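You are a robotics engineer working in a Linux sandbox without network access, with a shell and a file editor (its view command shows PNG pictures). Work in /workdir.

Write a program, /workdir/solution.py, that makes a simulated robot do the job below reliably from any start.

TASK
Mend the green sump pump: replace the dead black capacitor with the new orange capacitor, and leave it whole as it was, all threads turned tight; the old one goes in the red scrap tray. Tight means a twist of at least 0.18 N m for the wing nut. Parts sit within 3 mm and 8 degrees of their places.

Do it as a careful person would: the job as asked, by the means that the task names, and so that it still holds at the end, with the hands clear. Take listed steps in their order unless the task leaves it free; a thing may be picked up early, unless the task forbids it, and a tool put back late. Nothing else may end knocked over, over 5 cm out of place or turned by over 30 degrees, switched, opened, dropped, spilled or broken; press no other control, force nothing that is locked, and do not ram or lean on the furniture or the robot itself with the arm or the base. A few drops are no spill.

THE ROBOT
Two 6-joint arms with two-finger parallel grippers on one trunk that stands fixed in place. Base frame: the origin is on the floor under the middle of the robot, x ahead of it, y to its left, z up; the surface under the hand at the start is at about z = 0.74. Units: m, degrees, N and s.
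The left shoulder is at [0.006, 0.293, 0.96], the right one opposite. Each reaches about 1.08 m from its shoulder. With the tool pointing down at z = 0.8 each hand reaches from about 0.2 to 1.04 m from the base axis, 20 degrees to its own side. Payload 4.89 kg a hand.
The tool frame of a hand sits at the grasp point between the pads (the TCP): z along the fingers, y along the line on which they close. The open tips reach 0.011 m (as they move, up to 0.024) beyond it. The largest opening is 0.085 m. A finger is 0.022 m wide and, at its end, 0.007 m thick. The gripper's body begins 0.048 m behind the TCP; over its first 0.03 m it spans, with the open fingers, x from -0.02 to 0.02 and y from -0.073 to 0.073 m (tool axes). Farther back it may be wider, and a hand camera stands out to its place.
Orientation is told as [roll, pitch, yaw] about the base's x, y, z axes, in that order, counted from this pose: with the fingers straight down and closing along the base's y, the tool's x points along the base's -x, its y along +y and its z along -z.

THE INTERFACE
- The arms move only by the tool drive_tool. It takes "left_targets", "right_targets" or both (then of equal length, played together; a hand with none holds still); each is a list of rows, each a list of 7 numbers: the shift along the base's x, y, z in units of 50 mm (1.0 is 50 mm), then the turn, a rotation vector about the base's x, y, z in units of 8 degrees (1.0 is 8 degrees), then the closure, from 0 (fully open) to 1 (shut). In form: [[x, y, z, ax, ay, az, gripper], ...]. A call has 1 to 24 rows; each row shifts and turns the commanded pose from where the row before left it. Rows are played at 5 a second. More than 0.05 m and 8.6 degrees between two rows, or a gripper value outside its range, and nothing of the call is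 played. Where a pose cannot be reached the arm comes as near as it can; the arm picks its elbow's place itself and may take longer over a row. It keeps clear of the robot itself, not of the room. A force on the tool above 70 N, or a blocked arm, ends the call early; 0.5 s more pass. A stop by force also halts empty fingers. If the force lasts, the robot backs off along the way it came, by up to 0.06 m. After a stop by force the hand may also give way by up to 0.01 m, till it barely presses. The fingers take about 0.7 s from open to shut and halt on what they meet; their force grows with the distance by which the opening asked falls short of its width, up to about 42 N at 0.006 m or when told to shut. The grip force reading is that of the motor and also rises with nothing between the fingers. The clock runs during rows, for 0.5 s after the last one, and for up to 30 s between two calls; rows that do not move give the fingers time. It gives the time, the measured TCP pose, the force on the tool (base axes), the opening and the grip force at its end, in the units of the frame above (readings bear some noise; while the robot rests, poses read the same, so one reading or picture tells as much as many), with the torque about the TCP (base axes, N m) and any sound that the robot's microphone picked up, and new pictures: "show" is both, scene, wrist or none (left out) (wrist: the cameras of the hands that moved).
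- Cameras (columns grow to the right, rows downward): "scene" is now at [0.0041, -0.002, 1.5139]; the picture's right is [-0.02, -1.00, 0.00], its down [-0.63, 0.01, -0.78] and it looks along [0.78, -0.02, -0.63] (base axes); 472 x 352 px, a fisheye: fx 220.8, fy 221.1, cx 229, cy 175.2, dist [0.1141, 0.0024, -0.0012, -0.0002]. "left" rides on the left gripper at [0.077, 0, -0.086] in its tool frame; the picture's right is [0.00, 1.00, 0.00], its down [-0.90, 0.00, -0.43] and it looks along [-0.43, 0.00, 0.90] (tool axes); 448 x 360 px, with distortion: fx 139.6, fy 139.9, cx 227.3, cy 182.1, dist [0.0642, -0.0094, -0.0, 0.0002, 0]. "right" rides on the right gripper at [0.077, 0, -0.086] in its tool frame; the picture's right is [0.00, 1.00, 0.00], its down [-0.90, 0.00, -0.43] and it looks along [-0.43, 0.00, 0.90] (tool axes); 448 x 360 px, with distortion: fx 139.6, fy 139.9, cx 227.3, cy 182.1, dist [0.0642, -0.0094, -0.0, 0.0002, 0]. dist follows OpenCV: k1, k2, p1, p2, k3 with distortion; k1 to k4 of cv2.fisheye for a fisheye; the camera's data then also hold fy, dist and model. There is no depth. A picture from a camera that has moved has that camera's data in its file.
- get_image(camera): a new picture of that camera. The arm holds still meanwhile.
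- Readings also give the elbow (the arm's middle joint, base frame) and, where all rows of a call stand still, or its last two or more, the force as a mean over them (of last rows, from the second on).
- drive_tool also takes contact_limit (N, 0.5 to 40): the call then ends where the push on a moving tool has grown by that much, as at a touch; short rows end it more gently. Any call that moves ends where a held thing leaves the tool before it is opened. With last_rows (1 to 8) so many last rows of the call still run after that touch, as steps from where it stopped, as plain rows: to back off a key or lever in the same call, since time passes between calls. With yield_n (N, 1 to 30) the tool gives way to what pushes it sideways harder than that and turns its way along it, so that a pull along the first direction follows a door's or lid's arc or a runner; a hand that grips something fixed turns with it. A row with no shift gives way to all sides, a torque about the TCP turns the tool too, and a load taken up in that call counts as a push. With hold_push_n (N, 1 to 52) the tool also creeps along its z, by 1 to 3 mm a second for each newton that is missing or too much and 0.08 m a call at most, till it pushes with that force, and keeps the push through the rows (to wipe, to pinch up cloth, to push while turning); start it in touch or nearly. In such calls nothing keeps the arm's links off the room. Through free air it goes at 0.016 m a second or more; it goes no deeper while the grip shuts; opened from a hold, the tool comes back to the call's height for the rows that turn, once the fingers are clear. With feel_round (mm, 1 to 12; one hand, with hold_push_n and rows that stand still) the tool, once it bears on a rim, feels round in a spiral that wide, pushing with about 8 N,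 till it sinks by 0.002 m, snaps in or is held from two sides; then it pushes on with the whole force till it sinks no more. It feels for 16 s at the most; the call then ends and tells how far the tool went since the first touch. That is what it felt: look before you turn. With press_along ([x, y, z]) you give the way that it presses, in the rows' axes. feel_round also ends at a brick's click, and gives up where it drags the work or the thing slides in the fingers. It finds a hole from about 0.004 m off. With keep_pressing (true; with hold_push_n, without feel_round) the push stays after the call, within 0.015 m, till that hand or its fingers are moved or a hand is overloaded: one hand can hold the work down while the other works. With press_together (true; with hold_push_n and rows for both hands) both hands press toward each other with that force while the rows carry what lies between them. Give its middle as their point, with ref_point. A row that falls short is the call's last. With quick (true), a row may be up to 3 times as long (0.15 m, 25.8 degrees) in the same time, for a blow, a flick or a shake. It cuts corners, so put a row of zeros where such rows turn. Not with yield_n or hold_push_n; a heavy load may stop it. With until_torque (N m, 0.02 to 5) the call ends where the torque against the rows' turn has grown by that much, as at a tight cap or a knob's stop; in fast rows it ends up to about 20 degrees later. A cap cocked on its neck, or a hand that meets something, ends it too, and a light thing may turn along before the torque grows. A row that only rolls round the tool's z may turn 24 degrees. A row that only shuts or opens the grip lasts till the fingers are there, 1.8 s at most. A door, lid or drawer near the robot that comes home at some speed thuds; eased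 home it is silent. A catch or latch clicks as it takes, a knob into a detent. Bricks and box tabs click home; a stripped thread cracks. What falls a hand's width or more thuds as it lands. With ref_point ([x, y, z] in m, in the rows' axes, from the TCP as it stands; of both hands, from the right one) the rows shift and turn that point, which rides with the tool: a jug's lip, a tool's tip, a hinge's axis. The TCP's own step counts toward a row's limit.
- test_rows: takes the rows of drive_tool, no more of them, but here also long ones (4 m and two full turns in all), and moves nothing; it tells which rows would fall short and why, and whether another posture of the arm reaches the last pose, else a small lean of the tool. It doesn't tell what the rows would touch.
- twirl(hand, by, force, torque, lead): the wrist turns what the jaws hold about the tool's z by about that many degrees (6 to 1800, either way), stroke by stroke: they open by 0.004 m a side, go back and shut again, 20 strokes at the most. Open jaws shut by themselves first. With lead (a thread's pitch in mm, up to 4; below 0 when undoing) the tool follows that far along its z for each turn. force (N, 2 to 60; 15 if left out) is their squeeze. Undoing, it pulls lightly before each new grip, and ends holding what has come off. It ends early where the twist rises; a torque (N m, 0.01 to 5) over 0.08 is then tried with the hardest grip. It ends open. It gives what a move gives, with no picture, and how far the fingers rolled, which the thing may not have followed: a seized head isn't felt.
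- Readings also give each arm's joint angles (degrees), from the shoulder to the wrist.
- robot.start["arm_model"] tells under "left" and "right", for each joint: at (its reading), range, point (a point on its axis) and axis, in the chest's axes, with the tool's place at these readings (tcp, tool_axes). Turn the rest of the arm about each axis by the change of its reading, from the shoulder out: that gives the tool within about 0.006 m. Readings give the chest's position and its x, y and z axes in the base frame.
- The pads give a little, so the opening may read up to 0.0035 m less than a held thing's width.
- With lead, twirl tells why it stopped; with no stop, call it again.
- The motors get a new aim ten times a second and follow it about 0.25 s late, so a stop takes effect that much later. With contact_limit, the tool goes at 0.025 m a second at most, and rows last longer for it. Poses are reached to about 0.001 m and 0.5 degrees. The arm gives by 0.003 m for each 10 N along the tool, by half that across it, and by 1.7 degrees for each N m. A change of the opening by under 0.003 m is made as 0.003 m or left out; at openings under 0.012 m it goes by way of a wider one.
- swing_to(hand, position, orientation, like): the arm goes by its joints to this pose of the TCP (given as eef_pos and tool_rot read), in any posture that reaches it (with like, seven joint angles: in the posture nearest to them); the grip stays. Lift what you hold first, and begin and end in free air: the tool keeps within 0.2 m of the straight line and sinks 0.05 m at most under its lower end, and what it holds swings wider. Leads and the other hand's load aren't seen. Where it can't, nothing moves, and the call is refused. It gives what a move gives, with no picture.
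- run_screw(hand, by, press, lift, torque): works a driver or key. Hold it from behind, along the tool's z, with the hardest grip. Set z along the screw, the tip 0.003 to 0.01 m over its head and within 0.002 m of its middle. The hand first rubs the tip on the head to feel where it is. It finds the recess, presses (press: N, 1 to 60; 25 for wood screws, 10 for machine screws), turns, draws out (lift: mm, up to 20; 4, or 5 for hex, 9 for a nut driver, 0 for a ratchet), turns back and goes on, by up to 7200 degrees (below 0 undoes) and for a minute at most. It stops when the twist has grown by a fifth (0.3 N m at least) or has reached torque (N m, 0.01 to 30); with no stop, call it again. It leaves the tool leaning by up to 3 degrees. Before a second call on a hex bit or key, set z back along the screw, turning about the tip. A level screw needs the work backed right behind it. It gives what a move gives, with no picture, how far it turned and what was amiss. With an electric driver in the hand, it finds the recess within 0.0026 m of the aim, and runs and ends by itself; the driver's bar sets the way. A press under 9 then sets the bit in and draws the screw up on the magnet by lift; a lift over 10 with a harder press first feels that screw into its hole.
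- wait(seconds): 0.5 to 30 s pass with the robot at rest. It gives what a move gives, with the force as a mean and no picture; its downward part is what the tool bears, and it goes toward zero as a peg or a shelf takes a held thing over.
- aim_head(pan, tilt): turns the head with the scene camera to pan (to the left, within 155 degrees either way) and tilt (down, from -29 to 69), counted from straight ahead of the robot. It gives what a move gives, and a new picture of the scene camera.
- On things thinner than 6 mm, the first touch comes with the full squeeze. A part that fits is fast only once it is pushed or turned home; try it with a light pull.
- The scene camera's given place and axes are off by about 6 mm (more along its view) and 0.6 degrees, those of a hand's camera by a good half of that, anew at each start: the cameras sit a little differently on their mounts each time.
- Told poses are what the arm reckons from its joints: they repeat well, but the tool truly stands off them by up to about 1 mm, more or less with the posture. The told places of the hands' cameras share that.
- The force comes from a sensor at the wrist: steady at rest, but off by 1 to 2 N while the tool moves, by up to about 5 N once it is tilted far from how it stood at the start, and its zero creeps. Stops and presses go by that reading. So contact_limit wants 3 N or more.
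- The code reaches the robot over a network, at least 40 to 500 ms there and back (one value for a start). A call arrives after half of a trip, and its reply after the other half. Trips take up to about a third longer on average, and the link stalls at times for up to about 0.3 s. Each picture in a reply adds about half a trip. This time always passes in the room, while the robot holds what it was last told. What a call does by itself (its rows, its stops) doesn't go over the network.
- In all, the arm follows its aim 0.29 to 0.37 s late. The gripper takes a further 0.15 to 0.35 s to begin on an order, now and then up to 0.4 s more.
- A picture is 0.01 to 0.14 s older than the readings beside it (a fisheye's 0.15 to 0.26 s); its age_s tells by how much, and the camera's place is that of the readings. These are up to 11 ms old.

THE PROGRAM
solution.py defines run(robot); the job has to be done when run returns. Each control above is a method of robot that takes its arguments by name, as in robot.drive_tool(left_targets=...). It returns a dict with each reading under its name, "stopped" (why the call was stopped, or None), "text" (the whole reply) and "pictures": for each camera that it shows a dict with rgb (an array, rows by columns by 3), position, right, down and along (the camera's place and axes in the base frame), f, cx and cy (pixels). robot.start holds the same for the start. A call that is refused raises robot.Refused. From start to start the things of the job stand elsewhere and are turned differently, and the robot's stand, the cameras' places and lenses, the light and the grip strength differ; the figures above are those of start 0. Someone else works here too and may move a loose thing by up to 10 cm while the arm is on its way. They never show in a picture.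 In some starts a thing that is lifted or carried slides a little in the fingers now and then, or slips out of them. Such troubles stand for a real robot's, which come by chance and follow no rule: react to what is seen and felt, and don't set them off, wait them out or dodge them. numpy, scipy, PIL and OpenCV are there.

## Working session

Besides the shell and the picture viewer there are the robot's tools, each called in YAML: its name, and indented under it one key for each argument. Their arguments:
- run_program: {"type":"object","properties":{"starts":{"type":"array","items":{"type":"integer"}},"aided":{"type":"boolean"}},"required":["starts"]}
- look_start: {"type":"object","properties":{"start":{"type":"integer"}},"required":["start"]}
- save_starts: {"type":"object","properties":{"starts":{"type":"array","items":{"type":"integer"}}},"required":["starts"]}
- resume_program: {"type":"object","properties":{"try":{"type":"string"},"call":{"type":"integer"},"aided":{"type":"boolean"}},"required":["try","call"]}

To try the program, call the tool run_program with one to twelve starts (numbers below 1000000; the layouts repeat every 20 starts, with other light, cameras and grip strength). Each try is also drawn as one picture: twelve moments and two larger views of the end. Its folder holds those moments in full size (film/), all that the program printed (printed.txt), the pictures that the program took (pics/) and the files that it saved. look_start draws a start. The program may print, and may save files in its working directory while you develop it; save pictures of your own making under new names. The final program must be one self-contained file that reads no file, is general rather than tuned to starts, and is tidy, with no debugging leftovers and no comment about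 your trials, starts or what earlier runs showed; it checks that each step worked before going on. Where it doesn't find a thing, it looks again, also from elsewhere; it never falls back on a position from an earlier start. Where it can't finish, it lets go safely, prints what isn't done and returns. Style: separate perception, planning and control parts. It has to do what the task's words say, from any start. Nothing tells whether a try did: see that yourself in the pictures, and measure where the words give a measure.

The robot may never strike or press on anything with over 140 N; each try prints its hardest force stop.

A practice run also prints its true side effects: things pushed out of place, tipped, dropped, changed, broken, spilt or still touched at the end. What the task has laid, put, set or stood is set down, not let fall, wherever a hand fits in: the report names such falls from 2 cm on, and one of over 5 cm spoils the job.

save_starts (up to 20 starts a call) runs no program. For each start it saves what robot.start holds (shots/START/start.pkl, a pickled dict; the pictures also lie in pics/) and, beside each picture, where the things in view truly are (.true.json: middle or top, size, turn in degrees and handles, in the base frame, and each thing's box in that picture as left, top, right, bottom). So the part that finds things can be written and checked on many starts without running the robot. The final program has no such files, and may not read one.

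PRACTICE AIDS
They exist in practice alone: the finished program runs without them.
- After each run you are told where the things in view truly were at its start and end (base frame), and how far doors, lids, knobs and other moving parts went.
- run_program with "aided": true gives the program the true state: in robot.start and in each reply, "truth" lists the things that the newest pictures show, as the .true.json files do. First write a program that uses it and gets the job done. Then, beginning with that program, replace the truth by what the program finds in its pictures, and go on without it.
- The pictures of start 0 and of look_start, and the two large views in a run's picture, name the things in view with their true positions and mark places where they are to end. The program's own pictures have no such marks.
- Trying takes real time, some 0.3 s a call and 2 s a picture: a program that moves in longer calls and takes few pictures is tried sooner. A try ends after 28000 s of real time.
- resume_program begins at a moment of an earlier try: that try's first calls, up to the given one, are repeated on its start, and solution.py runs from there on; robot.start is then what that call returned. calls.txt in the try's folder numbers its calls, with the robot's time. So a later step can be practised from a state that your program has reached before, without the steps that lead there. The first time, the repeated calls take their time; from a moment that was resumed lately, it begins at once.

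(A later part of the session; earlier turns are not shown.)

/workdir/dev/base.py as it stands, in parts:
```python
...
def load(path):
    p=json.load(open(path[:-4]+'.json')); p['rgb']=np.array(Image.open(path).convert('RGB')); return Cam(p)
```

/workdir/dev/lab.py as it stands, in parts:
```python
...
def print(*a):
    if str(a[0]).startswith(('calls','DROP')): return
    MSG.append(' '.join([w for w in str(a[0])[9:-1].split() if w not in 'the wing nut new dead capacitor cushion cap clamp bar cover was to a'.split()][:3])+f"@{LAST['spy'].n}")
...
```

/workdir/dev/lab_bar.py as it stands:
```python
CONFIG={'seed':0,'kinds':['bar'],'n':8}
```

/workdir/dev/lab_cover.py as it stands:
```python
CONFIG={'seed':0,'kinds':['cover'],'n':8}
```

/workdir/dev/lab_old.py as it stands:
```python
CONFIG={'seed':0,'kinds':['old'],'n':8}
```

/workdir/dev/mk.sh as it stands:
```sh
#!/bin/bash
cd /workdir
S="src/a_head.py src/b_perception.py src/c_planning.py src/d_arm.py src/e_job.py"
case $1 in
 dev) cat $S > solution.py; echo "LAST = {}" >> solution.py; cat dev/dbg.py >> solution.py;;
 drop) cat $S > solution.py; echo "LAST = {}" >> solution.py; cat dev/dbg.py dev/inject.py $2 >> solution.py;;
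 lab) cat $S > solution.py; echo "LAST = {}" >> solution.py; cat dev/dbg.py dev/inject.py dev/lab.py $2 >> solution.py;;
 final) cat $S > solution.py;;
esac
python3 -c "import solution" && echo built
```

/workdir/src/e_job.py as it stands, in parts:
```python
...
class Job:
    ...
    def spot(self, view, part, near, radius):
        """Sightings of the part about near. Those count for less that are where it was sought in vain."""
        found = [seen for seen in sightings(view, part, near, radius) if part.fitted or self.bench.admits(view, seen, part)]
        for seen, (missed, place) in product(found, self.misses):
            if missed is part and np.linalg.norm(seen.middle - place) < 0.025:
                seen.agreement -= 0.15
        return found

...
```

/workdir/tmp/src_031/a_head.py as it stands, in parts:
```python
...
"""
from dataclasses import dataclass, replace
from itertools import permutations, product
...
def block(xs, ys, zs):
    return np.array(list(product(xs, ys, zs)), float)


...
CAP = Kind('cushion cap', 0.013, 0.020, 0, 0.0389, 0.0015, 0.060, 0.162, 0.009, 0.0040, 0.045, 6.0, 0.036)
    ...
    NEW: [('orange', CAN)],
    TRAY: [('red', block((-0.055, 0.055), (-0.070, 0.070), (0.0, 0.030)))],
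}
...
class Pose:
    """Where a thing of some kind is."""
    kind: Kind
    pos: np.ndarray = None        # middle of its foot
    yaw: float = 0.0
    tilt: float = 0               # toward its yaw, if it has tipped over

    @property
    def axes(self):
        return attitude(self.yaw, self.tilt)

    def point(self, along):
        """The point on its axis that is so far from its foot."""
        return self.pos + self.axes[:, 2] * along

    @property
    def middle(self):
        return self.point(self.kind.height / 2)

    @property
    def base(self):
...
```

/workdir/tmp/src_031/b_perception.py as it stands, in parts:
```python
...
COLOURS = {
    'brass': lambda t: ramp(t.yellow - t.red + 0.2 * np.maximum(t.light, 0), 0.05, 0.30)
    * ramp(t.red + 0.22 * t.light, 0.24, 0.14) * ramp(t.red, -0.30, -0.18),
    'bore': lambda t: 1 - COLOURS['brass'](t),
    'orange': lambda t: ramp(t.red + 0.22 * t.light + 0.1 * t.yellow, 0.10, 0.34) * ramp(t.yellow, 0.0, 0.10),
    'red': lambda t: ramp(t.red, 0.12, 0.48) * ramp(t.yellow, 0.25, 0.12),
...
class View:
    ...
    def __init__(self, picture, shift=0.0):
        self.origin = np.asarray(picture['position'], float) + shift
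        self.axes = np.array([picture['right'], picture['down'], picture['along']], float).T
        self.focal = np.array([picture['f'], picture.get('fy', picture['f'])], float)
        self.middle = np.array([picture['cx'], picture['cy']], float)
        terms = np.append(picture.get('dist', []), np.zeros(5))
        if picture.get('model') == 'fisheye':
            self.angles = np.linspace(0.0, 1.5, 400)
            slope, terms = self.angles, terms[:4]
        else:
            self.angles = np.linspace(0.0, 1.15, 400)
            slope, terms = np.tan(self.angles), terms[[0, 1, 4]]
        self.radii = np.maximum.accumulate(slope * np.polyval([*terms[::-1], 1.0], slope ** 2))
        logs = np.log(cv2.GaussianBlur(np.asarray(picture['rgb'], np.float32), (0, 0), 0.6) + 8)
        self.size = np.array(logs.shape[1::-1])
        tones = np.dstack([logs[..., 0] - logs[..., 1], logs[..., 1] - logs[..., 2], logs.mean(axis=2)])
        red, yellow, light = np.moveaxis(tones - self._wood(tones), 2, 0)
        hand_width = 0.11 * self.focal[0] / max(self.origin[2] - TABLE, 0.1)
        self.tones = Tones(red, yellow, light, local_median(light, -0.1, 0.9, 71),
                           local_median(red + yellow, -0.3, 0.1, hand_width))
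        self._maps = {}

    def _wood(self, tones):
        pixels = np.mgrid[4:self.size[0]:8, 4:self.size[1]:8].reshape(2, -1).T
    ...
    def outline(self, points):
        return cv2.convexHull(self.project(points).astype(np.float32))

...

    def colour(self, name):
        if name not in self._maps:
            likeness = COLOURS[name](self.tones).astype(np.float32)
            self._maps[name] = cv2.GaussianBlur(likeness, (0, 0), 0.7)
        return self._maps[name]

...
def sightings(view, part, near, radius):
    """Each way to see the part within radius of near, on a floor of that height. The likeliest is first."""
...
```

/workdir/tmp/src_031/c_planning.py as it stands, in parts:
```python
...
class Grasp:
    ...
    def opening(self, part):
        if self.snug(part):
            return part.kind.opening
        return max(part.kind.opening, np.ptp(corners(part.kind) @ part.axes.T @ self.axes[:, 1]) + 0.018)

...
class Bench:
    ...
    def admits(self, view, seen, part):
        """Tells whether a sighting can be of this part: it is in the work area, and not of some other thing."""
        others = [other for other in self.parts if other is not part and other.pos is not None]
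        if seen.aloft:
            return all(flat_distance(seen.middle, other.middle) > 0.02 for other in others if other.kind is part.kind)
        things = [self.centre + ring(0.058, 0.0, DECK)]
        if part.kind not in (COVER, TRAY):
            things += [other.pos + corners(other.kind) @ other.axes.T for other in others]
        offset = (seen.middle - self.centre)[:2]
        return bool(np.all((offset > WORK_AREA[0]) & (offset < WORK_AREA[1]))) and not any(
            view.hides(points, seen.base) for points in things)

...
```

run_program:
  starts: [135,136,137,140]
  aided: true

```text
start 135: the program ran to its end; ended at 981 s after 388 calls; force stops 0; side effects: none; picture: runs/035_start135/film.png
truly, at the start (base frame, m): new orange capacitor middle [0.594, -0.104, 0.767], turned -101.0 degrees; sump pump cover middle [0.707, 0.02, 0.918], turned -90.0 degrees; wing nut middle [0.661, 0.079, 0.93], turned -90.0 degrees; wing nut middle [0.661, -0.039, 0.93], turned -90.0 degrees; red scrap tray top [0.575, 0.202, 0.744], turned -96.0 degrees
truly, at the end (base frame, m): new orange capacitor middle [0.594, -0.104, 0.767], turned -101.0 degrees; red cushion cap middle [0.715, 0.23, 0.746], turned 115.0 degrees; sump pump cover middle [0.406, 0.249, 0.786], turned -90.0 degrees; clamp bar middle [0.425, 0.02, 0.744], turned -90.0 degrees; wing nut middle [0.514, 0.05, 0.75], turned 72.0 degrees; wing nut middle [0.515, -0.03, 0.75], turned 54.0 degrees; wing nut middle [0.455, 0.11, 0.75], turned -48.0 degrees; dead black capacitor middle [0.695, 0.02, 0.883], turned -90.0 degrees; red scrap tray top [0.575, 0.202, 0.744], turned -96.0 degrees
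cap n164 [0,0,17] t0 e1 b0 ok +24  
cap n190 [0,1,18] t7 e9 b0 ok +24  
cap n216 [0,0,17] t13 e3 b0 ok +24  
cap n241 [4,22,1] t0 e3 b0 ok +16  
cap n258 [4,22,1] t0 e3 b0 ok +16  
cap n277 [5,8,1] t180 e1 b180 ok +51  
cap n332 [2,21,1] t0 e4 b0 ok +18  
cap n351 [2,21,1] t0 e3 b0 ok +18

start 136: the program ran to its end; ended at 673 s after 236 calls; force stops 0; side effects: none; picture: runs/035_start136/film.png
truly, at the start (base frame, m): new orange capacitor middle [0.648, -0.127, 0.767], turned 95.0 degrees; sump pump cover middle [0.757, 0.02, 0.918], turned -90.0 degrees; wing nut middle [0.813, 0.02, 0.93], turned -90.0 degrees; wing nut middle [0.711, 0.079, 0.93], turned -90.0 degrees; wing nut middle [0.711, -0.039, 0.93], turned -90.0 degrees; red scrap tray top [0.652, 0.214, 0.744], turned -83.0 degrees; casing tube middle [0.755, 0.43, 0.809], turned -90.0 degrees; red scrap tray middle [0.652, 0.214, 0.755], turned -83.0 degrees
truly, at the end (base frame, m): new orange capacitor middle [0.648, -0.127, 0.767], turned 95.0 degrees; red cushion cap middle [0.561, 0.228, 0.756], turned -82.0 degrees; sump pump cover middle [0.476, 0.14, 0.786], turned -90.0 degrees; clamp bar middle [0.475, 0.0, 0.744], turned -90.0 degrees; wing nut middle [0.564, 0.049, 0.75], turned 71.0 degrees; wing nut middle [0.564, -0.031, 0.75], turned 53.0 degrees; wing nut middle [0.62, 0.055, 0.746], turned 156.0 degrees; dead black capacitor middle [0.745, 0.02, 0.883], turned -90.0 degrees; red scrap tray top [0.652, 0.214, 0.744], turned -83.0 degrees
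cap n171 [-23,23,1] t0 e2 b0 ok +22  
cap n196 FAIL the cushion cap was not found +35 t141

start 137: the program ran to its end; ended at 603 s after 221 calls; force stops 0; side effects: none; picture: runs/035_start137/film.png
truly, at the start (base frame, m): new orange capacitor middle [0.799, 0.149, 0.767], turned -161.0 degrees; sump pump cover middle [0.757, 0.02, 0.918], turned -90.0 degrees; wing nut middle [0.711, 0.079, 0.93], turned -90.0 degrees; wing nut middle [0.711, -0.039, 0.93], turned -90.0 degrees; red scrap tray top [0.747, 0.266, 0.744], turned -120.0 degrees
truly, at the end (base frame, m): new orange capacitor middle [0.799, 0.149, 0.767], turned -161.0 degrees; red cushion cap middle [0.742, 0.182, 0.746], turned -102.0 degrees; sump pump cover middle [0.637, -0.15, 0.786], turned -90.0 degrees; clamp bar middle [0.495, 0.12, 0.744], turned -90.0 degrees; wing nut middle [0.565, 0.05, 0.75], turned 72.0 degrees; wing nut middle [0.586, 0.14, 0.75], turned 52.0 degrees; wing nut middle [0.565, -0.03, 0.75], turned -49.0 degrees; dead black capacitor middle [0.745, 0.02, 0.883], turned -90.0 degrees; red scrap tray top [0.747, 0.266, 0.744], turned -120.0 degrees
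cap n161 [-13,20,1] t0 e5 b0 ok +18  
cap n181 FAIL the cushion cap was not found +35 t180

start 140: the program ran to its end; ended at 1071 s after 415 calls; force stops 0; side effects: none; picture: runs/035_start140/film.png
truly, at the start (base frame, m): new orange capacitor middle [0.747, -0.329, 0.767], turned -178.0 degrees; sump pump cover middle [0.857, -0.13, 0.918], turned -90.0 degrees; wing nut middle [0.913, -0.13, 0.93], turned -90.0 degrees; wing nut middle [0.811, -0.071, 0.93], turned -90.0 degrees; wing nut middle [0.811, -0.189, 0.93], turned -90.0 degrees; red scrap tray top [0.743, 0.103, 0.744], turned -55.0 degrees
truly, at the end (base frame, m): new orange capacitor middle [0.747, -0.329, 0.767], turned -178.0 degrees; red cushion cap middle [0.665, -0.319, 0.746], turned -29.0 degrees; sump pump cover middle [0.557, -0.21, 0.786], turned -90.0 degrees; clamp bar middle [0.856, -0.32, 0.744], turned 0.0 degrees; wing nut middle [0.725, -0.273, 0.746], turned -37.0 degrees; wing nut middle [0.675, -0.24, 0.75], turned 51.0 degrees; dead black capacitor middle [0.845, -0.13, 0.883], turned -90.0 degrees; red scrap tray top [0.743, 0.103, 0.744], turned -55.0 degrees
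cap n154 [-18,-19,1] t0 e2 b0 ok +18  
cap n175 [-11,-11,1] t0 e2 b0 ok +19  
cap n197 [0,0,17] t0 e1 b0 ok +25  
cap n225 [-13,-13,1] t0 e2 b0 ok +18  
cap n244 [-19,-3,2] t143 e10 b180 ok +42  
cap n287 [-10,0,1] t180 e2 b180 ok +61  
cap n349 [-11,-11,1] t0 e2 b0 ok +19  
cap n371 [0,0,17] t0 e1 b0 ok +25
```

```bash
cd /workdir && ls runs/035_start136/pics | tail -3; python3 - <<'E'
import glob,cv2,numpy as np
ims=[]
for r,idx in (('035_start136',(-14,-11,-10)),('035_start137',(-14,-11,-10))):
    f=sorted(glob.glob(f'runs/{r}/pics/*.png'))
    ims.append(np.hstack([cv2.imread(f[i]) for i in idx])); print([f[i][-14:] for i in idx])
cv2.imwrite('tmp/v.png',np.vstack(ims))
E
```

```text
276_left.png
278_left.json
278_left.png
['s/249_left.png', 's/256_left.png', 's/258_left.png']
['s/231_left.png', 's/238_left.png', 's/240_left.png']
```

View /workdir/tmp/v.png

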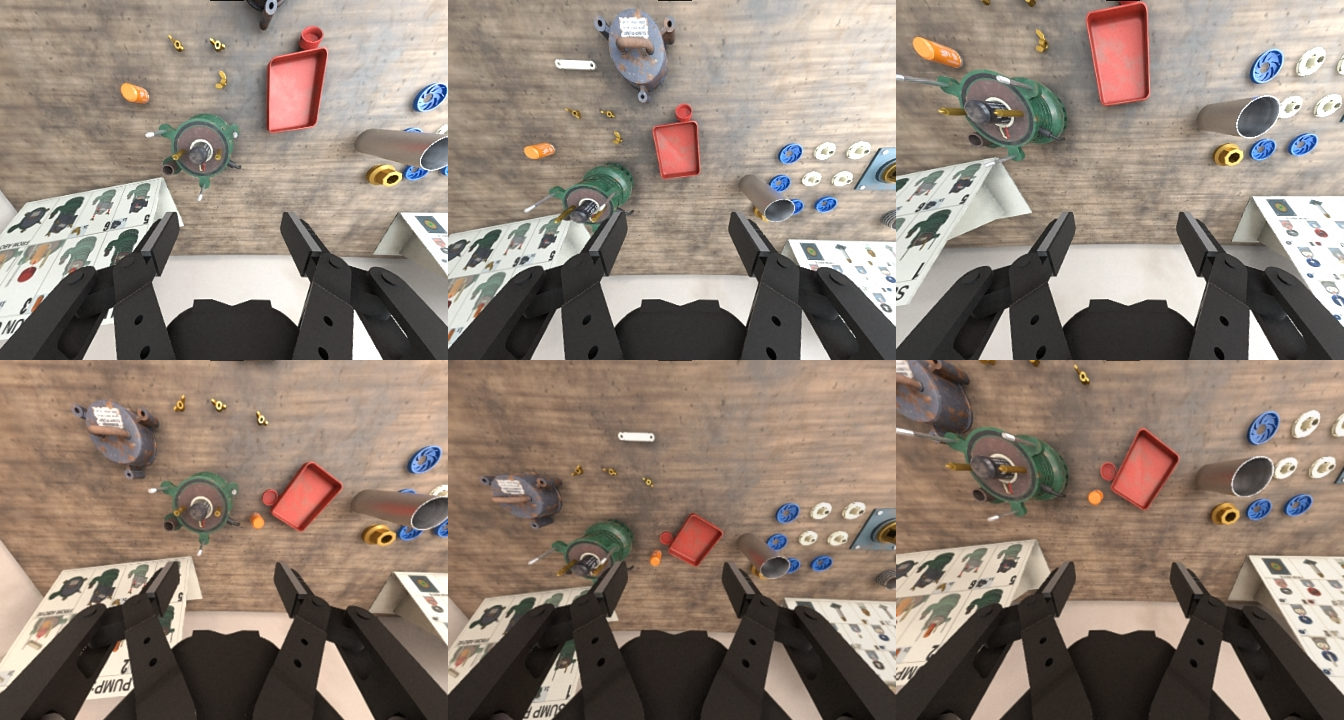

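```bash
cd /workdir && python3 - <<'E'
s=open('src/b_perception.py').read()
s=s.replace("""        self._maps = {}

    def _wood""","""        self._maps, self._kept = {}, 1.0

    def _wood""")
s=s.replace("""    def colour(self, name):
        if name not in self._maps:
            likeness = COLOURS[name](self.tones).astype(np.float32)
""","""    def without(self, points):
        \"\"\"This view, with no colour where a thing with these corners is.\"\"\"
        view = copy(self)
        view._maps = {}
        view._kept = cv2.fillConvexPoly(np.ones(self.size[::-1]), np.int32(np.rint(self.outline(points))), 0.0)
        return view

    def colour(self, name):
        if name not in self._maps:
            likeness = np.float32(COLOURS[name](self.tones) * self._kept)
""")
open('src/b_perception.py','w').write(s)
s=open('src/a_head.py').read()
s=s.replace("from dataclasses import","from copy import copy\nfrom dataclasses import")
s=s.replace("""    @property
    def middle(self):""","""    @property
    def corners(self):
        return self.pos + corners(self.kind) @ self.axes.T

    @property
    def middle(self):""")
s=s.replace("TRAY: [('red', block((-0.055, 0.055), (-0.070, 0.070), (0.0, 0.030)))],","TRAY: [('red', block((-0.055, 0.0, 0.055), (-0.070, 0.0, 0.070), (0.0, 0.030)))],")
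open('src/a_head.py','w').write(s)
s=open('src/c_planning.py').read()
s=s.replace("[other.pos + corners(other.kind) @ other.axes.T for other in others]","[other.corners for other in others]")
s=s.replace("np.ptp(corners(part.kind) @ part.axes.T @ self.axes[:, 1])","np.ptp(part.corners @ self.axes[:, 1])")
open('src/c_planning.py','w').write(s)
s=open('src/e_job.py').read()
s=s.replace("""        found = [seen for seen in sightings(view, part, near, radius) if part.fitted""","""        if part.kind is CAP:
            view = view.without(self.tray.corners)
        found = [seen for seen in sightings(view, part, near, radius) if part.fitted""")
open('src/e_job.py','w').write(s)
E
cat dev/per.py | head -50; dev/mk.sh lab dev/lab_bar.py
```

```text
import sys,time; sys.path.insert(0,'/workdir/dev')
from crops import *
from base import rpy2R
exec(open('/workdir/src/a_head.py').read()); exec(open('/workdir/src/b_perception.py').read())
KINDS={k.name:k for k in (NUT,COVER,BAR,CAP,OLD,NEW,TRAY)}
NAMES = {'wing nut':'wing nut','cover':'cover','clamp bar':'bar','cushion cap':'cushion','dead capacitor':'black','new capacitor':'orange','scrap tray':'tray'}
def things(truth, kind):
    out=[]
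    for t in truth:
        if NAMES[kind.name] in t['name']:
            if 'top' in t: p=np.array([*t['top'][:2],TABLE])
            elif kind is COVER: p=np.array([*t['handles'][0][:2],t['foot_top_z'][0]])
            else: p=np.array([*t['centre'][:2],t['foot_top_z'][0]])
            out.append((p,t['yaw']+(180 if kind is COVER else 90 if kind is NUT else 0),t.get('tilt',0)))
    return out
def overlay(p,v,kind,s,r,size=180,text='',colour=None):
    uv=v.project(s.pos+attitude(s.yaw,s.tilt)@[0,0,kind.height/2]); sc=size/2/r
    base=p['rgb'] if colour is None else np.dstack([(v.colour(colour)*255).astype(np.uint8)]*3)
    im=crop(base,uv,r,sc)
    for n,piece in SHAPES[kind]:
        q=(v.project(s.pos+piece@attitude(s.yaw,s.tilt).T)-uv+r)*sc
        cv2.polylines(im,[cv2.convexHull(np.rint(q*16).astype(np.int32))],True,(0,255,0),1,cv2.LINE_AA,4)
    cv2.putText(im,text,(2,12),0,0.4,(255,255,0),1)
    return im
built
```

run_program:
  starts: [143,144,145]
  aided: true

```text
start 143: the program ran to its end; ended at 809 s after 344 calls; force stops 0; side effects: none; picture: runs/036_start143/film.png
truly, at the start (base frame, m): new orange capacitor middle [0.782, 0.01, 0.767], turned 137.0 degrees; sump pump cover middle [0.657, -0.08, 0.918], turned -90.0 degrees; wing nut middle [0.713, -0.08, 0.93], turned -90.0 degrees; wing nut middle [0.611, -0.021, 0.93], turned -90.0 degrees; wing nut middle [0.611, -0.139, 0.93], turned -90.0 degrees; red scrap tray top [0.513, 0.118, 0.744], turned -59.0 degrees
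truly, at the end (base frame, m): new orange capacitor middle [0.782, 0.01, 0.767], turned 137.0 degrees; red cushion cap middle [0.645, -0.08, 0.908], turned -90.0 degrees; sump pump cover middle [0.597, -0.28, 0.786], turned -90.0 degrees; clamp bar middle [0.386, -0.164, 0.747], turned -5.0 degrees; wing nut middle [0.466, -0.11, 0.75], turned -71.0 degrees; wing nut middle [0.47, -0.196, 0.75], turned 44.0 degrees; wing nut middle [0.465, -0.031, 0.75], turned -49.0 degrees; dead black capacitor middle [0.645, -0.08, 0.883], turned -90.0 degrees; red scrap tray top [0.513, 0.118, 0.744], turned -59.0 degrees
bar n144 [-26,-8,0] t0 e2 b0 ok +24  
bar n169 [-17,-7,1] t13 e5 b0 ok +16 t10 
bar n186 [-15,-10,1] t90 e4 b0 FAIL the trouble keeps coming back +152 t90 fingers did not@214|no way found@230|fingers did not@253|is not where@276|fingers did not@305|fingers did not@338

start 144: the program ran to its end; ended at 810 s after 333 calls; force stops 0; side effects: none; picture: runs/036_start144/film.png
truly, at the start (base frame, m): new orange capacitor middle [0.647, -0.112, 0.767], turned -179.0 degrees; sump pump cover middle [0.757, -0.03, 0.918], turned -90.0 degrees; wing nut middle [0.813, -0.03, 0.93], turned -90.0 degrees; wing nut middle [0.711, 0.029, 0.93], turned -90.0 degrees; wing nut middle [0.711, -0.089, 0.93], turned -90.0 degrees; red scrap tray top [0.664, 0.167, 0.744], turned -106.0 degrees
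truly, at the end (base frame, m): new orange capacitor middle [0.647, -0.112, 0.767], turned -179.0 degrees; red cushion cap middle [0.745, -0.03, 0.908], turned -90.0 degrees; sump pump cover middle [0.717, -0.218, 0.786], turned 0.0 degrees; clamp bar middle [0.485, -0.111, 0.744], turned 101.0 degrees; wing nut middle [0.566, -0.06, 0.75], turned -65.0 degrees; wing nut middle [0.575, -0.139, 0.75], turned 69.0 degrees; wing nut middle [0.565, 0.02, 0.75], turned -49.0 degrees; red scrap tray top [0.664, 0.167, 0.744], turned -106.0 degrees
bar n146 [-26,-8,0] t0 e3 b0 ok +20  
bar n169 [-26,-8,0] t0 e1 b0 ok +14  
bar n184 [-21,-7,0] t0 e2 b0 ok +19  
bar n204 [-20,-7,0] t0 e3 b0 ok +31  
bar n238 [-26,-8,0] t0 e1 b0 ok +14  
bar n255 [-14,9,0] t0 e4 b0 ok +17  
bar n274 [-25,-8,0] t0 e4 b0 ok +20  
bar n296 [-26,-8,0] t0 e4 b0 ok +20

start 145: the program ran to its end; ended at 685 s after 254 calls; force stops 0; side effects: none; picture: runs/036_start145/film.png
truly, at the start (base frame, m): new orange capacitor middle [0.728, -0.149, 0.767], turned 16.0 degrees; sump pump cover middle [0.607, 0.02, 0.918], turned -90.0 degrees; wing nut middle [0.663, 0.02, 0.93], turned -90.0 degrees; wing nut middle [0.561, 0.079, 0.93], turned -90.0 degrees; wing nut middle [0.561, -0.039, 0.93], turned -90.0 degrees; red scrap tray top [0.689, 0.204, 0.744], turned -125.0 degrees; green sump pump middle [0.604, 0.008, 0.836], turned -90.0 degrees; casing tube middle [0.605, 0.43, 0.809], turned -90.0 degrees; red scrap tray middle [0.689, 0.204, 0.755], turned -125.0 degrees
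truly, at the end (base frame, m): new orange capacitor middle [0.728, -0.149, 0.767], turned 16.0 degrees; red cushion cap middle [0.595, 0.02, 0.908], turned -90.0 degrees; sump pump cover middle [0.417, 0.3, 0.786], turned -90.0 degrees; clamp bar middle [0.544, 0.037, 0.876], turned -90.0 degrees; wing nut middle [0.415, 0.06, 0.75], turned 74.0 degrees; wing nut middle [0.434, 0.14, 0.75], turned 54.0 degrees; wing nut middle [0.495, 0.2, 0.75], turned -6.0 degrees; dead black capacitor middle [0.595, 0.02, 0.883], turned -90.0 degrees; red scrap tray top [0.689, 0.204, 0.744], turned -125.0 degrees
bar n159 [-10,3,0] t0 e1 b0 ok +29  
bar n191 [-5,2,14] t0 e4 b0 FAIL the trouble keeps coming back +58  no way found@199|no way found@209|no way found@219|no way found@229|no way found@239|no way found@249
```

```bash
cd /workdir && dev/mk.sh lab dev/lab_cover.py
```

```text
built
```

run_program:
  starts: [146,147,148]
  aided: true

```text
start 146: the program ran to its end; ended at 642 s after 220 calls; force stops 0; side effects: none; picture: runs/037_start146/film.png
truly, at the start (base frame, m): new orange capacitor middle [0.809, 0.051, 0.767], turned -111.0 degrees; sump pump cover middle [0.657, 0.02, 0.918], turned -90.0 degrees; wing nut middle [0.713, 0.02, 0.93], turned -90.0 degrees; wing nut middle [0.611, 0.079, 0.93], turned -90.0 degrees; wing nut middle [0.611, -0.039, 0.93], turned -90.0 degrees; red scrap tray top [0.598, 0.235, 0.744], turned -77.0 degrees; casing tube middle [0.655, 0.43, 0.809], turned -90.0 degrees; red scrap tray middle [0.598, 0.235, 0.755], turned -77.0 degrees; stage diffuser middle [0.565, 0.515, 0.746], turned -90.0 degrees; stage diffuser middle [0.653, 0.515, 0.746], turned -90.0 degrees; outlet head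 middle [0.745, 0.49, 0.761], turned -90.0 degrees
truly, at the end (base frame, m): red cushion cap middle [0.645, 0.02, 0.908], turned -90.0 degrees; sump pump cover middle [0.352, 0.125, 0.786], turned -90.0 degrees; clamp bar middle [0.645, 0.02, 0.919], turned -90.0 degrees; wing nut middle [0.465, 0.06, 0.75], turned 71.0 degrees; wing nut middle [0.485, 0.14, 0.75], turned 66.0 degrees; wing nut middle [0.465, -0.02, 0.75], turned -48.0 degrees; dead black capacitor middle [0.645, 0.02, 0.883], turned -90.0 degrees; red scrap tray top [0.598, 0.235, 0.744], turned -77.0 degrees
cover n137 [-25,10,5] t0 e12 b0 ok +39  
cover n179 FAIL the cover was not found +36

start 147: the program ran to its end; ended at 635 s after 236 calls; force stops 0; side effects: none; picture: runs/037_start147/film.png
truly, at the start (base frame, m): new orange capacitor middle [0.884, -0.227, 0.767], turned 110.0 degrees; sump pump cover middle [0.807, -0.08, 0.918], turned -90.0 degrees; wing nut middle [0.863, -0.08, 0.93], turned -90.0 degrees; wing nut middle [0.761, -0.021, 0.93], turned -90.0 degrees; wing nut middle [0.761, -0.139, 0.93], turned -90.0 degrees; red scrap tray top [0.752, 0.126, 0.744], turned -125.0 degrees
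truly, at the end (base frame, m): new orange capacitor middle [0.884, -0.227, 0.767], turned 110.0 degrees; red cushion cap middle [0.795, -0.08, 0.908], turned -90.0 degrees; sump pump cover middle [0.729, -0.226, 0.775], turned 76.0 degrees; clamp bar middle [0.795, -0.08, 0.919], turned -90.0 degrees; wing nut middle [0.615, -0.109, 0.75], turned -69.0 degrees; wing nut middle [0.625, -0.19, 0.75], turned 53.0 degrees; wing nut middle [0.615, -0.03, 0.75], turned -49.0 degrees; dead black capacitor middle [0.795, -0.08, 0.883], turned -90.0 degrees; red scrap tray top [0.752, 0.126, 0.744], turned -125.0 degrees
cover n131 [-6,-15,5] t0 e14 b0 ok +29  
cover n162 [-5,-21,5] t0 e13 b0 ok +29  
cover n192 FAIL the cover was not found +38 t134

start 148: the program ran to its end; ended at 1123 s after 444 calls; force stops 0; side effects: sump cover was dropped, not set down; picture: runs/037_start148/film.png
truly, at the start (base frame, m): new orange capacitor middle [0.618, -0.145, 0.767], turned 6.0 degrees; sump pump cover middle [0.757, -0.03, 0.918], turned -90.0 degrees; wing nut middle [0.813, -0.03, 0.93], turned -90.0 degrees; wing nut middle [0.711, 0.029, 0.93], turned -90.0 degrees; wing nut middle [0.711, -0.089, 0.93], turned -90.0 degrees; red scrap tray top [0.627, 0.201, 0.744], turned -95.0 degrees
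truly, at the end (base frame, m): new orange capacitor middle [0.618, -0.145, 0.767], turned 6.0 degrees; red cushion cap middle [0.745, -0.03, 0.908], turned -90.0 degrees; sump pump cover middle [0.487, -0.158, 0.786], turned -80.0 degrees; clamp bar middle [0.745, -0.03, 0.919], turned -90.0 degrees; wing nut middle [0.566, -0.061, 0.75], turned -67.0 degrees; wing nut middle [0.565, 0.021, 0.75], turned 63.0 degrees; red scrap tray top [0.627, 0.201, 0.744], turned -95.0 degrees
cover n133 [-26,-12,5] t0 e14 b0 ok +38  
cover n173 [-26,-13,5] t0 e14 b0 ok +38  
cover n213 [-24,-13,5] t0 e13 b0 ok +39  
cover n254 [-26,-13,5] t0 e13 b0 ok +39  
cover n294 [-26,-13,5] t0 e14 b0 ok +38  
cover n334 [-26,-13,5] t0 e11 b0 ok +14  
cover n349 [-26,-13,5] t0 e13 b0 ok +38  
cover n388 [-25,-14,5] t0 e14 b0 ok +38
```

```bash
cd /workdir && dev/mk.sh lab dev/lab_old.py
```

```text
built
```

run_program:
  starts: [149,150,151]
  aided: true

```text
start 149: the program ran to its end; ended at 1149 s after 416 calls; force stops 0; side effects: sump cap dead was dropped, not set down; picture: runs/038_start149/film.png
truly, at the start (base frame, m): new orange capacitor middle [0.595, -0.087, 0.767], turned 150.0 degrees; sump pump cover middle [0.757, 0.02, 0.918], turned -90.0 degrees; wing nut middle [0.813, 0.02, 0.93], turned -90.0 degrees; wing nut middle [0.711, 0.079, 0.93], turned -90.0 degrees; wing nut middle [0.711, -0.039, 0.93], turned -90.0 degrees; red scrap tray top [0.808, 0.201, 0.744], turned -85.0 degrees; casing tube middle [0.755, 0.43, 0.809], turned -90.0 degrees; green sump pump middle [0.753, 0.008, 0.836], turned -90.0 degrees
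truly, at the end (base frame, m): new orange capacitor middle [0.595, -0.087, 0.767], turned 150.0 degrees; red cushion cap middle [0.565, 0.22, 0.746], turned -75.0 degrees; sump pump cover middle [0.457, 0.109, 0.786], turned -90.0 degrees; clamp bar middle [0.515, -0.03, 0.744], turned -90.0 degrees; wing nut middle [0.565, 0.049, 0.75], turned 71.0 degrees; wing nut middle [0.584, 0.139, 0.75], turned 51.0 degrees; wing nut middle [0.646, 0.2, 0.75], turned -47.0 degrees; dead black capacitor middle [0.92, -0.002, 0.755], turned 55.0 degrees; red scrap tray top [0.808, 0.201, 0.744], turned -85.0 degrees
old n159 ? b0 ok +10  
old n171 [6,18,3] t0 e6 b0 ok +18  
old n191 [6,18,3] t0 e6 b0 ok +18  
old n211 [6,18,3] t0 e6 b0 ok +18  
old n231 [6,18,3] t0 e6 b0 ok +16  
old n249 [17,-2,2] t90 e3 b90 FAIL the trouble keeps coming back +158 t90 did not keep@281|did not keep@305|did not keep@330|did not keep@357|did not keep@383|did not keep@407

start 150: the program ran to its end; ended at 796 s after 269 calls; force stops 0; side effects: sump cap dead was dropped, not set down; picture: runs/038_start150/film.png
truly, at the start (base frame, m): new orange capacitor middle [0.832, -0.022, 0.767], turned 156.0 degrees; sump pump cover middle [0.657, -0.03, 0.918], turned -90.0 degrees; wing nut middle [0.713, -0.03, 0.93], turned -90.0 degrees; wing nut middle [0.611, 0.029, 0.93], turned -90.0 degrees; wing nut middle [0.611, -0.089, 0.93], turned -90.0 degrees; red scrap tray top [0.686, 0.174, 0.744], turned -66.0 degrees; casing tube middle [0.655, 0.38, 0.809], turned -90.0 degrees; green sump pump middle [0.653, -0.042, 0.836], turned -90.0 degrees
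truly, at the end (base frame, m): new orange capacitor middle [0.832, -0.022, 0.767], turned 156.0 degrees; red cushion cap middle [0.475, -0.241, 0.746], turned -45.0 degrees; sump pump cover middle [0.604, -0.22, 0.786], turned 0.0 degrees; clamp bar middle [0.385, -0.12, 0.744], turned -90.0 degrees; wing nut middle [0.466, -0.07, 0.75], turned -57.0 degrees; wing nut middle [0.484, -0.16, 0.75], turned 51.0 degrees; wing nut middle [0.466, 0.009, 0.75], turned -49.0 degrees; dead black capacitor middle [0.667, 0.157, 0.759], turned 15.0 degrees; red scrap tray top [0.686, 0.174, 0.744], turned -66.0 degrees
old n155 [4,21,3] t0 e5 b0 ok +21  
old n178 [4,20,3] t0 e5 b0 ok +22  
old n202 [4,19,3] t0 e4 b0 ok +22  
old n226 [4,21,3] t0 e5 b0 ok +22  
old n250 [2,19,2] t90 e5 b90 FAIL in tray +11 t90

start 151: the program ran to its end; ended at 1152 s after 413 calls; force stops 0; side effects: none; picture: runs/038_start151/film.png
truly, at the start (base frame, m): new orange capacitor middle [0.739, -0.133, 0.767], turned -141.0 degrees; sump pump cover middle [0.657, 0.02, 0.918], turned -90.0 degrees; wing nut middle [0.713, 0.02, 0.93], turned -90.0 degrees; wing nut middle [0.611, 0.079, 0.93], turned -90.0 degrees; wing nut middle [0.611, -0.039, 0.93], turned -90.0 degrees; red scrap tray top [0.733, 0.256, 0.744], turned -119.0 degrees; casing tube middle [0.655, 0.43, 0.809], turned -90.0 degrees
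truly, at the end (base frame, m): new orange capacitor middle [0.739, -0.133, 0.767], turned -141.0 degrees; red cushion cap middle [0.385, -0.001, 0.746], turned -75.0 degrees; sump pump cover middle [0.536, 0.27, 0.786], turned -90.0 degrees; clamp bar middle [0.385, 0.109, 0.744], turned -90.0 degrees; wing nut middle [0.465, 0.059, 0.75], turned 72.0 degrees; wing nut middle [0.485, 0.14, 0.75], turned 54.0 degrees; wing nut middle [0.465, -0.02, 0.75], turned -44.0 degrees; dead black capacitor middle [0.418, 0.203, 0.755], turned -45.0 degrees; red scrap tray top [0.733, 0.256, 0.744], turned -119.0 degrees
old n158 [1,0,15] t39 e15 b90 ok +74  fingers did not@181|is not where@193
old n234 [9,24,3] t0 e4 b0 ok +16  
old n252 [7,10,2] t90 e3 b90 FAIL the trouble keeps coming back +154  fingers did not@285|fingers did not@310|is not where@330|fingers did not@358|no way found@380|is not where@406
```

```bash
cd /workdir && ls runs/023_start48; cat runs/023_start48/printed.txt | head; python3 - <<'E'
import pickle
L=pickle.load(open('runs/023_start48/log.pkl','rb'))
for e in L[149:175]:
    t=[t for t in e.get('truth',[]) if 'black' in t['name']]; tr=[t for t in e.get('truth',[]) if 'tray' in t['name'] and 'top' in t]
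    print(e['n'],'/'.join(e['tags'][-3:]),t and (t[0]['centre'],t[0]['tilt']),tr and tr[0]['top'],[l for l in e.get('text','').splitlines() if 'heard' in l])
E
python3 dev/story.py 037_start146 170 184 | cut -c1-140
```

```text
calls.txt
film
film.png
log.pkl
pics
printed.txt
solution.py
Trouble: the wing nut left the fingers. [n41]
Trouble: the dead capacitor left the fingers. [n152]
Trouble: the fingers met something above the dead capacitor. [n166]
Trouble: the fingers met something above the dead capacitor. [n177]
Trouble: the dead capacitor is not where it was. [n185]
Trouble: the fingers met something above the dead capacitor. [n200]
Trouble: the fingers met something above the dead capacitor. [n211]
Trouble: the dead capacitor is not where it was. [n219]
Stopped: the trouble keeps coming back. Not done: put the dead capacitor in the tray; fit the new capacitor; fit the cushion cap; fit the clamp bar; fit the cover; fit and tighten wing nut 1; fit and tighten wing nut 2; fit and tighten wing nut 3; check that the dead capacitor is in the tray. [n219]
calls 222 t 562.4 cpu 11.6 [n222]
150 take/grip/play [] [0.627, 0.201, 0.744] []
151 scrap/lift/play [] [0.627, 0.201, 0.744] []
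152 carry/travel/play [] [0.627, 0.201, 0.744] ['heard: thud, thud']
153 recover/free_hand/play [] [0.627, 0.201, 0.744] []
154 free_hand/rise/play [] [0.627, 0.201, 0.744] []
155 search/travel/play [] [0.627, 0.201, 0.744] []
156 recover/search/look ([0.688, -0.103, 0.755], 90) [0.627, 0.201, 0.744] []
157 search/travel/play ([0.688, -0.103, 0.755], 90) [0.627, 0.201, 0.744] []
158 recover/search/look ([0.688, -0.103, 0.755], 90) [0.627, 0.201, 0.744] []
159 rest/travel/play ([0.688, -0.103, 0.755], 90) [0.627, 0.201, 0.744] []
160 measure/travel/play ([0.688, -0.103, 0.755], 90) [0.627, 0.201, 0.744] []
161 take/measure/look ([0.688, -0.103, 0.755], 90) [0.627, 0.201, 0.744] []
162 measure/travel/play ([0.688, -0.103, 0.755], 90) [0.627, 0.201, 0.744] []
163 take/measure/look ([0.688, -0.103, 0.755], 90) [0.627, 0.201, 0.744] []
164 grip/travel/play ([0.688, -0.103, 0.755], 90) [0.627, 0.201, 0.744] []
165 take/grip/play ([0.688, -0.103, 0.755], 90) [0.627, 0.201, 0.744] []
166 grip/lower/play ([0.688, -0.103, 0.755], 90) [0.627, 0.201, 0.744] []
167 recover/free_hand/play ([0.688, -0.103, 0.755], 90) [0.627, 0.201, 0.744] []
168 free_hand/rise/play ([0.688, -0.103, 0.755], 90) [0.627, 0.201, 0.744] []
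169 search/travel/play ([0.688, -0.103, 0.755], 90) [0.627, 0.201, 0.744] []
170 recover/search/look ([0.688, -0.103, 0.755], 90) [0.627, 0.201, 0.744] []
171 search/travel/play ([0.688, -0.103, 0.755], 90) [0.627, 0.201, 0.744] []
172 recover/search/look ([0.688, -0.103, 0.755], 90) [0.627, 0.201, 0.744] []
173 measure/travel/play ([0.688, -0.103, 0.755], 90) [0.627, 0.201, 0.744] []
174 take/measure/look ([0.688, -0.103, 0.755], 90) [0.627, 0.201, 0.744] []
175 grip/travel/play ([0.688, -0.103, 0.755], 90) [0.627, 0.201, 0.744] []
171 ab/step/pick/take/look_closely l[384 120 874] r[-0 -0 80] w66.0 B(385 119 740 y80 t0) T(397 117 786 y-102 t0)
173 lab/step/pick/take/grip l[385 120 874] r[-0 -0 80] w66.0 B(386 121 740 y80 t0) T(397 117 786 y-102 t0)
174 lab/step/pick/take/grip/lower l[386 120 824] r[-0 -0 80] w66.0 B(386 121 740 y80 t0) T(397 117 786 y-102 t0)
175 lab/step/pick/take/grip l[386 120 824] r[-0 -0 80] w11.6 B(386 121 740 y80 t0) T(397 118 786 y-101 t0)
176 lab/step/pick/lift l[385 121 855] r[-0 -0 80] w11.6 B(386 121 740 y80 t0) T(396 118 817 y-101 t0)
179 lab/carry l[344 120 854] r[-0 -0 90] w0.0 F[0 0 -0] stopped in row 1: the held thing left the tool B(386 121 740 y80 t0) T(352 125 786 y
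180 lab/recover/free_hand l[344 120 854] r[-0 -0 90] w39.9 B(386 121 740 y80 t0) T(352 125 786 y-90 t0)
181 lab/recover/free_hand/rise l[344 121 894] r[-0 -0 90] w39.9 B(386 121 740 y80 t0) T(352 125 786 y-90 t0)
183 lab/recover/sits_in_pump l[645 21 1066] r[0 0 -90] w66.0 B(645 20 932 y90 t0) T(352 125 786 y-90 t0)
184 recover/sits_in_pump/touch_top l[645 21 1066] r[0 0 -90] w0.0 B(645 20 932 y90 t0) T(352 125 786 y-90 t0)
```

```bash
cd /workdir && python3 dev/story.py 038_start151 252 360 | grep -v -e search -e free_hand -e sits_in| cut -c1-140; python3 dev/story.py 038_start149 258 282 | grep -v -e search -e free_hand -e sits_in| cut -c1-140
```

```text
252 lab/carry l[721 229 997] r[0 0 45] w0.0 F[0 -0 -1] stopped in row 1: the held thing left the tool B(730 256 744 y0 t0) T(716 123 755 y-1
263 ep/pick/park/take/look_closely l[718 127 841] r[0 -20 -122] w78.0 B(727 97 755 y118 t90) T(716 123 755 y-151 t90)
265 lab/step/pick/park/take/grip l[718 126 841] r[-0 -20 -120] w78.0 B(729 97 755 y120 t90) T(716 123 755 y-151 t90)
266 step/pick/park/take/grip/lower l[718 126 767] r[0 -20 -120] w78.0 B(729 97 755 y120 t90) T(716 123 755 y-151 t90)
267 lab/step/pick/park/take/grip l[718 126 768] r[0 -20 -120] w60.5 B(729 97 755 y120 t90) T(716 123 755 y-151 t90)
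268 lab/step/pick/park/lift l[718 126 798] r[0 -20 -120] w60.5 B(729 97 755 y120 t90) T(716 123 785 y-151 t90)
270 /step/pick/park/set_down/carry l[409 212 798] r[0 -20 -30] w60.5 B(729 97 755 y120 t90) T(413 210 785 y-61 t90)
271 /step/pick/park/set_down/lower l[409 212 768] r[0 -20 -30] w60.5 F[-1 0 1] touch B(729 97 755 y120 t90) T(413 211 755 y-61 t90)
272 tep/pick/park/set_down/release l[409 212 768] r[0 -20 -30] w76.0 B(414 209 740 y-150 t0) T(415 206 755 y-61 t90)
273 ick/park/set_down/release/rise l[409 212 817] r[0 -20 -30] w76.0 B(414 209 740 y-150 t0) T(415 206 755 y-61 t90)
274 /step/pick/park/set_down/sight B(414 209 740 y-150 t0) T(415 206 755 y-61 t90)
281 ab/step/pick/take/look_closely l[415 206 839] r[0 0 45] w49.9 B(415 206 740 y0 t0) T(415 206 755 y-61 t90)
283 lab/step/pick/take/grip l[414 207 839] r[0 0 45] w49.9 B(414 207 740 y0 t0) T(415 206 755 y-61 t90)
284 lab/step/pick/take/grip/lower l[415 207 790] r[0 0 45] w49.9 B(414 207 740 y0 t0) T(415 206 755 y-61 t90)
285 lab/step/pick/take/grip l[416 207 793] r[-0 -0 45] w0.0 B(414 207 740 y0 t0) T(415 206 755 y-45 t90)
306 ab/step/pick/take/look_closely l[416 205 838] r[0 0 45] w50.3 B(416 204 740 y0 t0) T(417 204 755 y-45 t90)
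308 lab/step/pick/take/grip l[416 205 838] r[0 0 45] w50.3 B(416 205 740 y0 t0) T(417 204 755 y-45 t90)
309 lab/step/pick/take/grip/lower l[416 205 789] r[0 0 45] w50.3 B(416 205 740 y0 t0) T(417 204 755 y-45 t90)
310 lab/step/pick/take/grip l[417 204 793] r[0 0 45] w0.0 B(416 205 740 y0 t0) T(417 204 755 y-45 t90)
329 ab/step/pick/take/look_closely l[848 -114 841] r[-0 16 91] w50.3 B(848 -147 755 y91 t90)
354 ab/step/pick/take/look_closely l[416 206 839] r[0 0 45] w50.3 B(416 205 740 y0 t0) T(416 205 755 y-45 t90)
356 lab/step/pick/take/grip l[416 206 839] r[0 0 45] w50.3 B(416 205 740 y0 t0) T(416 205 755 y-45 t90)
357 lab/step/pick/take/grip/lower l[416 204 790] r[0 0 45] w50.3 B(416 205 740 y0 t0) T(416 205 755 y-45 t90)
358 lab/step/pick/take/grip l[416 204 793] r[-0 -0 45] w0.0 B(416 205 740 y0 t0) T(417 204 755 y-45 t90)
262 ab/step/pick/take/look_closely l[911 6 840] r[-0 9 135] w49.9 B(913 4 740 y0 t0) T(920 -2 755 y55 t90)
265 b/step/pick/park/take/use/rest l[361 310 1170] r[-0 0 0] w49.9 B(940 -17 755 y145 t90) T(920 -2 755 y55 t90)
267 ep/pick/park/take/look_closely r[914 -3 839] r[0 -10 40] w78.4 B(940 -17 755 y145 t90) T(920 -2 755 y55 t90)
269 b/step/pick/park/take/use/rest r[360 -309 1170] r[0 -0 0] w78.4 B(945 -12 755 y144 t90) T(920 -2 755 y55 t90)
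270 ep/pick/park/take/look_closely l[918 6 840] r[0 -10 -36] w49.9 B(945 -12 755 y144 t90) T(920 -2 755 y55 t90)
272 b/step/pick/park/take/use/rest l[359 310 1170] r[0 0 0] w49.9 B(913 4 740 y0 t0) T(920 -2 755 y55 t90)
274 ep/pick/park/take/look_closely r[911 3 840] r[0 -10 45] w50.6 B(913 4 740 y0 t0) T(920 -2 755 y55 t90)
276 b/step/pick/park/take/use/rest r[361 -310 1170] r[0 0 -0] w50.6 B(945 -12 755 y145 t90) T(920 -2 755 y55 t90)
277 ep/pick/park/take/look_closely l[918 6 840] r[0 -10 -35] w49.9 B(945 -12 755 y145 t90) T(920 -2 755 y55 t90)
279 b/step/pick/park/take/use/rest l[360 311 1170] r[-0 0 0] w49.9 B(913 4 740 y0 t0) T(920 -2 755 y55 t90)
280 ep/pick/park/take/look_closely r[911 1 839] r[0 -10 45] w50.6 B(913 4 740 y0 t0) T(920 -2 755 y55 t90)
```

```bash
cd /workdir && python3 dev/looks.py 038_start151 276,280,282,305,307,355
```

```text
276 ([0.415, 0.206, 0.755], -61.0, 90) [([4, 2, 12], 0, 0, 0.78, 0.88), ([4, 2, 12], 0, 0, 0.78, 0.87), ([-4, 0, 0], 30, 90, 0.8, 0.78), ([-4, 0, 0], 30, 90, 0.8, 0.78)]
280 ([0.415, 0.206, 0.755], -61.0, 90) [([2, 3, 12], 0, 0, 0.75, 0.88), ([3, 3, 12], 0, 0, 0.75, 0.87), ([-4, -2, 0], 30, 90, 0.82, 0.74), ([-4, -1, 0], 29, 90, 0.82, 0.73)]
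282 ([0.415, 0.206, 0.755], -61.0, 90) [([-4, -2, 12], 0, 0, 0.7, 0.84), ([5, 5, 0], 30, 90, 0.81, 0.81), ([-4, -2, 12], 0, 0, 0.7, 0.81), ([5, 5, 0], 29, 90, 0.81, 0.78)]
305 ([0.417, 0.204, 0.755], -45.0, 90) [([2, 3, 12], 0, 0, 0.77, 0.87), ([3, 3, 12], 0, 0, 0.77, 0.87), ([-4, -2, 0], 46, 90, 0.81, 0.73), ([-4, -2, 0], 45, 90, 0.81, 0.73)]
307 ([0.417, 0.204, 0.755], -45.0, 90) [([-4, -1, 12], 0, 0, 0.76, 0.87), ([-4, -2, 12], 0, 0, 0.76, 0.83), ([4, 7, 0], 46, 90, 0.81, 0.81), ([3, 7, 0], 46, 90, 0.81, 0.78)]
355 ([0.416, 0.205, 0.755], -45.0, 90) [([-4, -2, 12], 0, 0, 0.76, 0.88), ([-4, -2, 12], 0, 0, 0.76, 0.85), ([4, 6, 0], 46, 90, 0.82, 0.81), ([4, 6, 0], 46, 90, 0.82, 0.78)]
```

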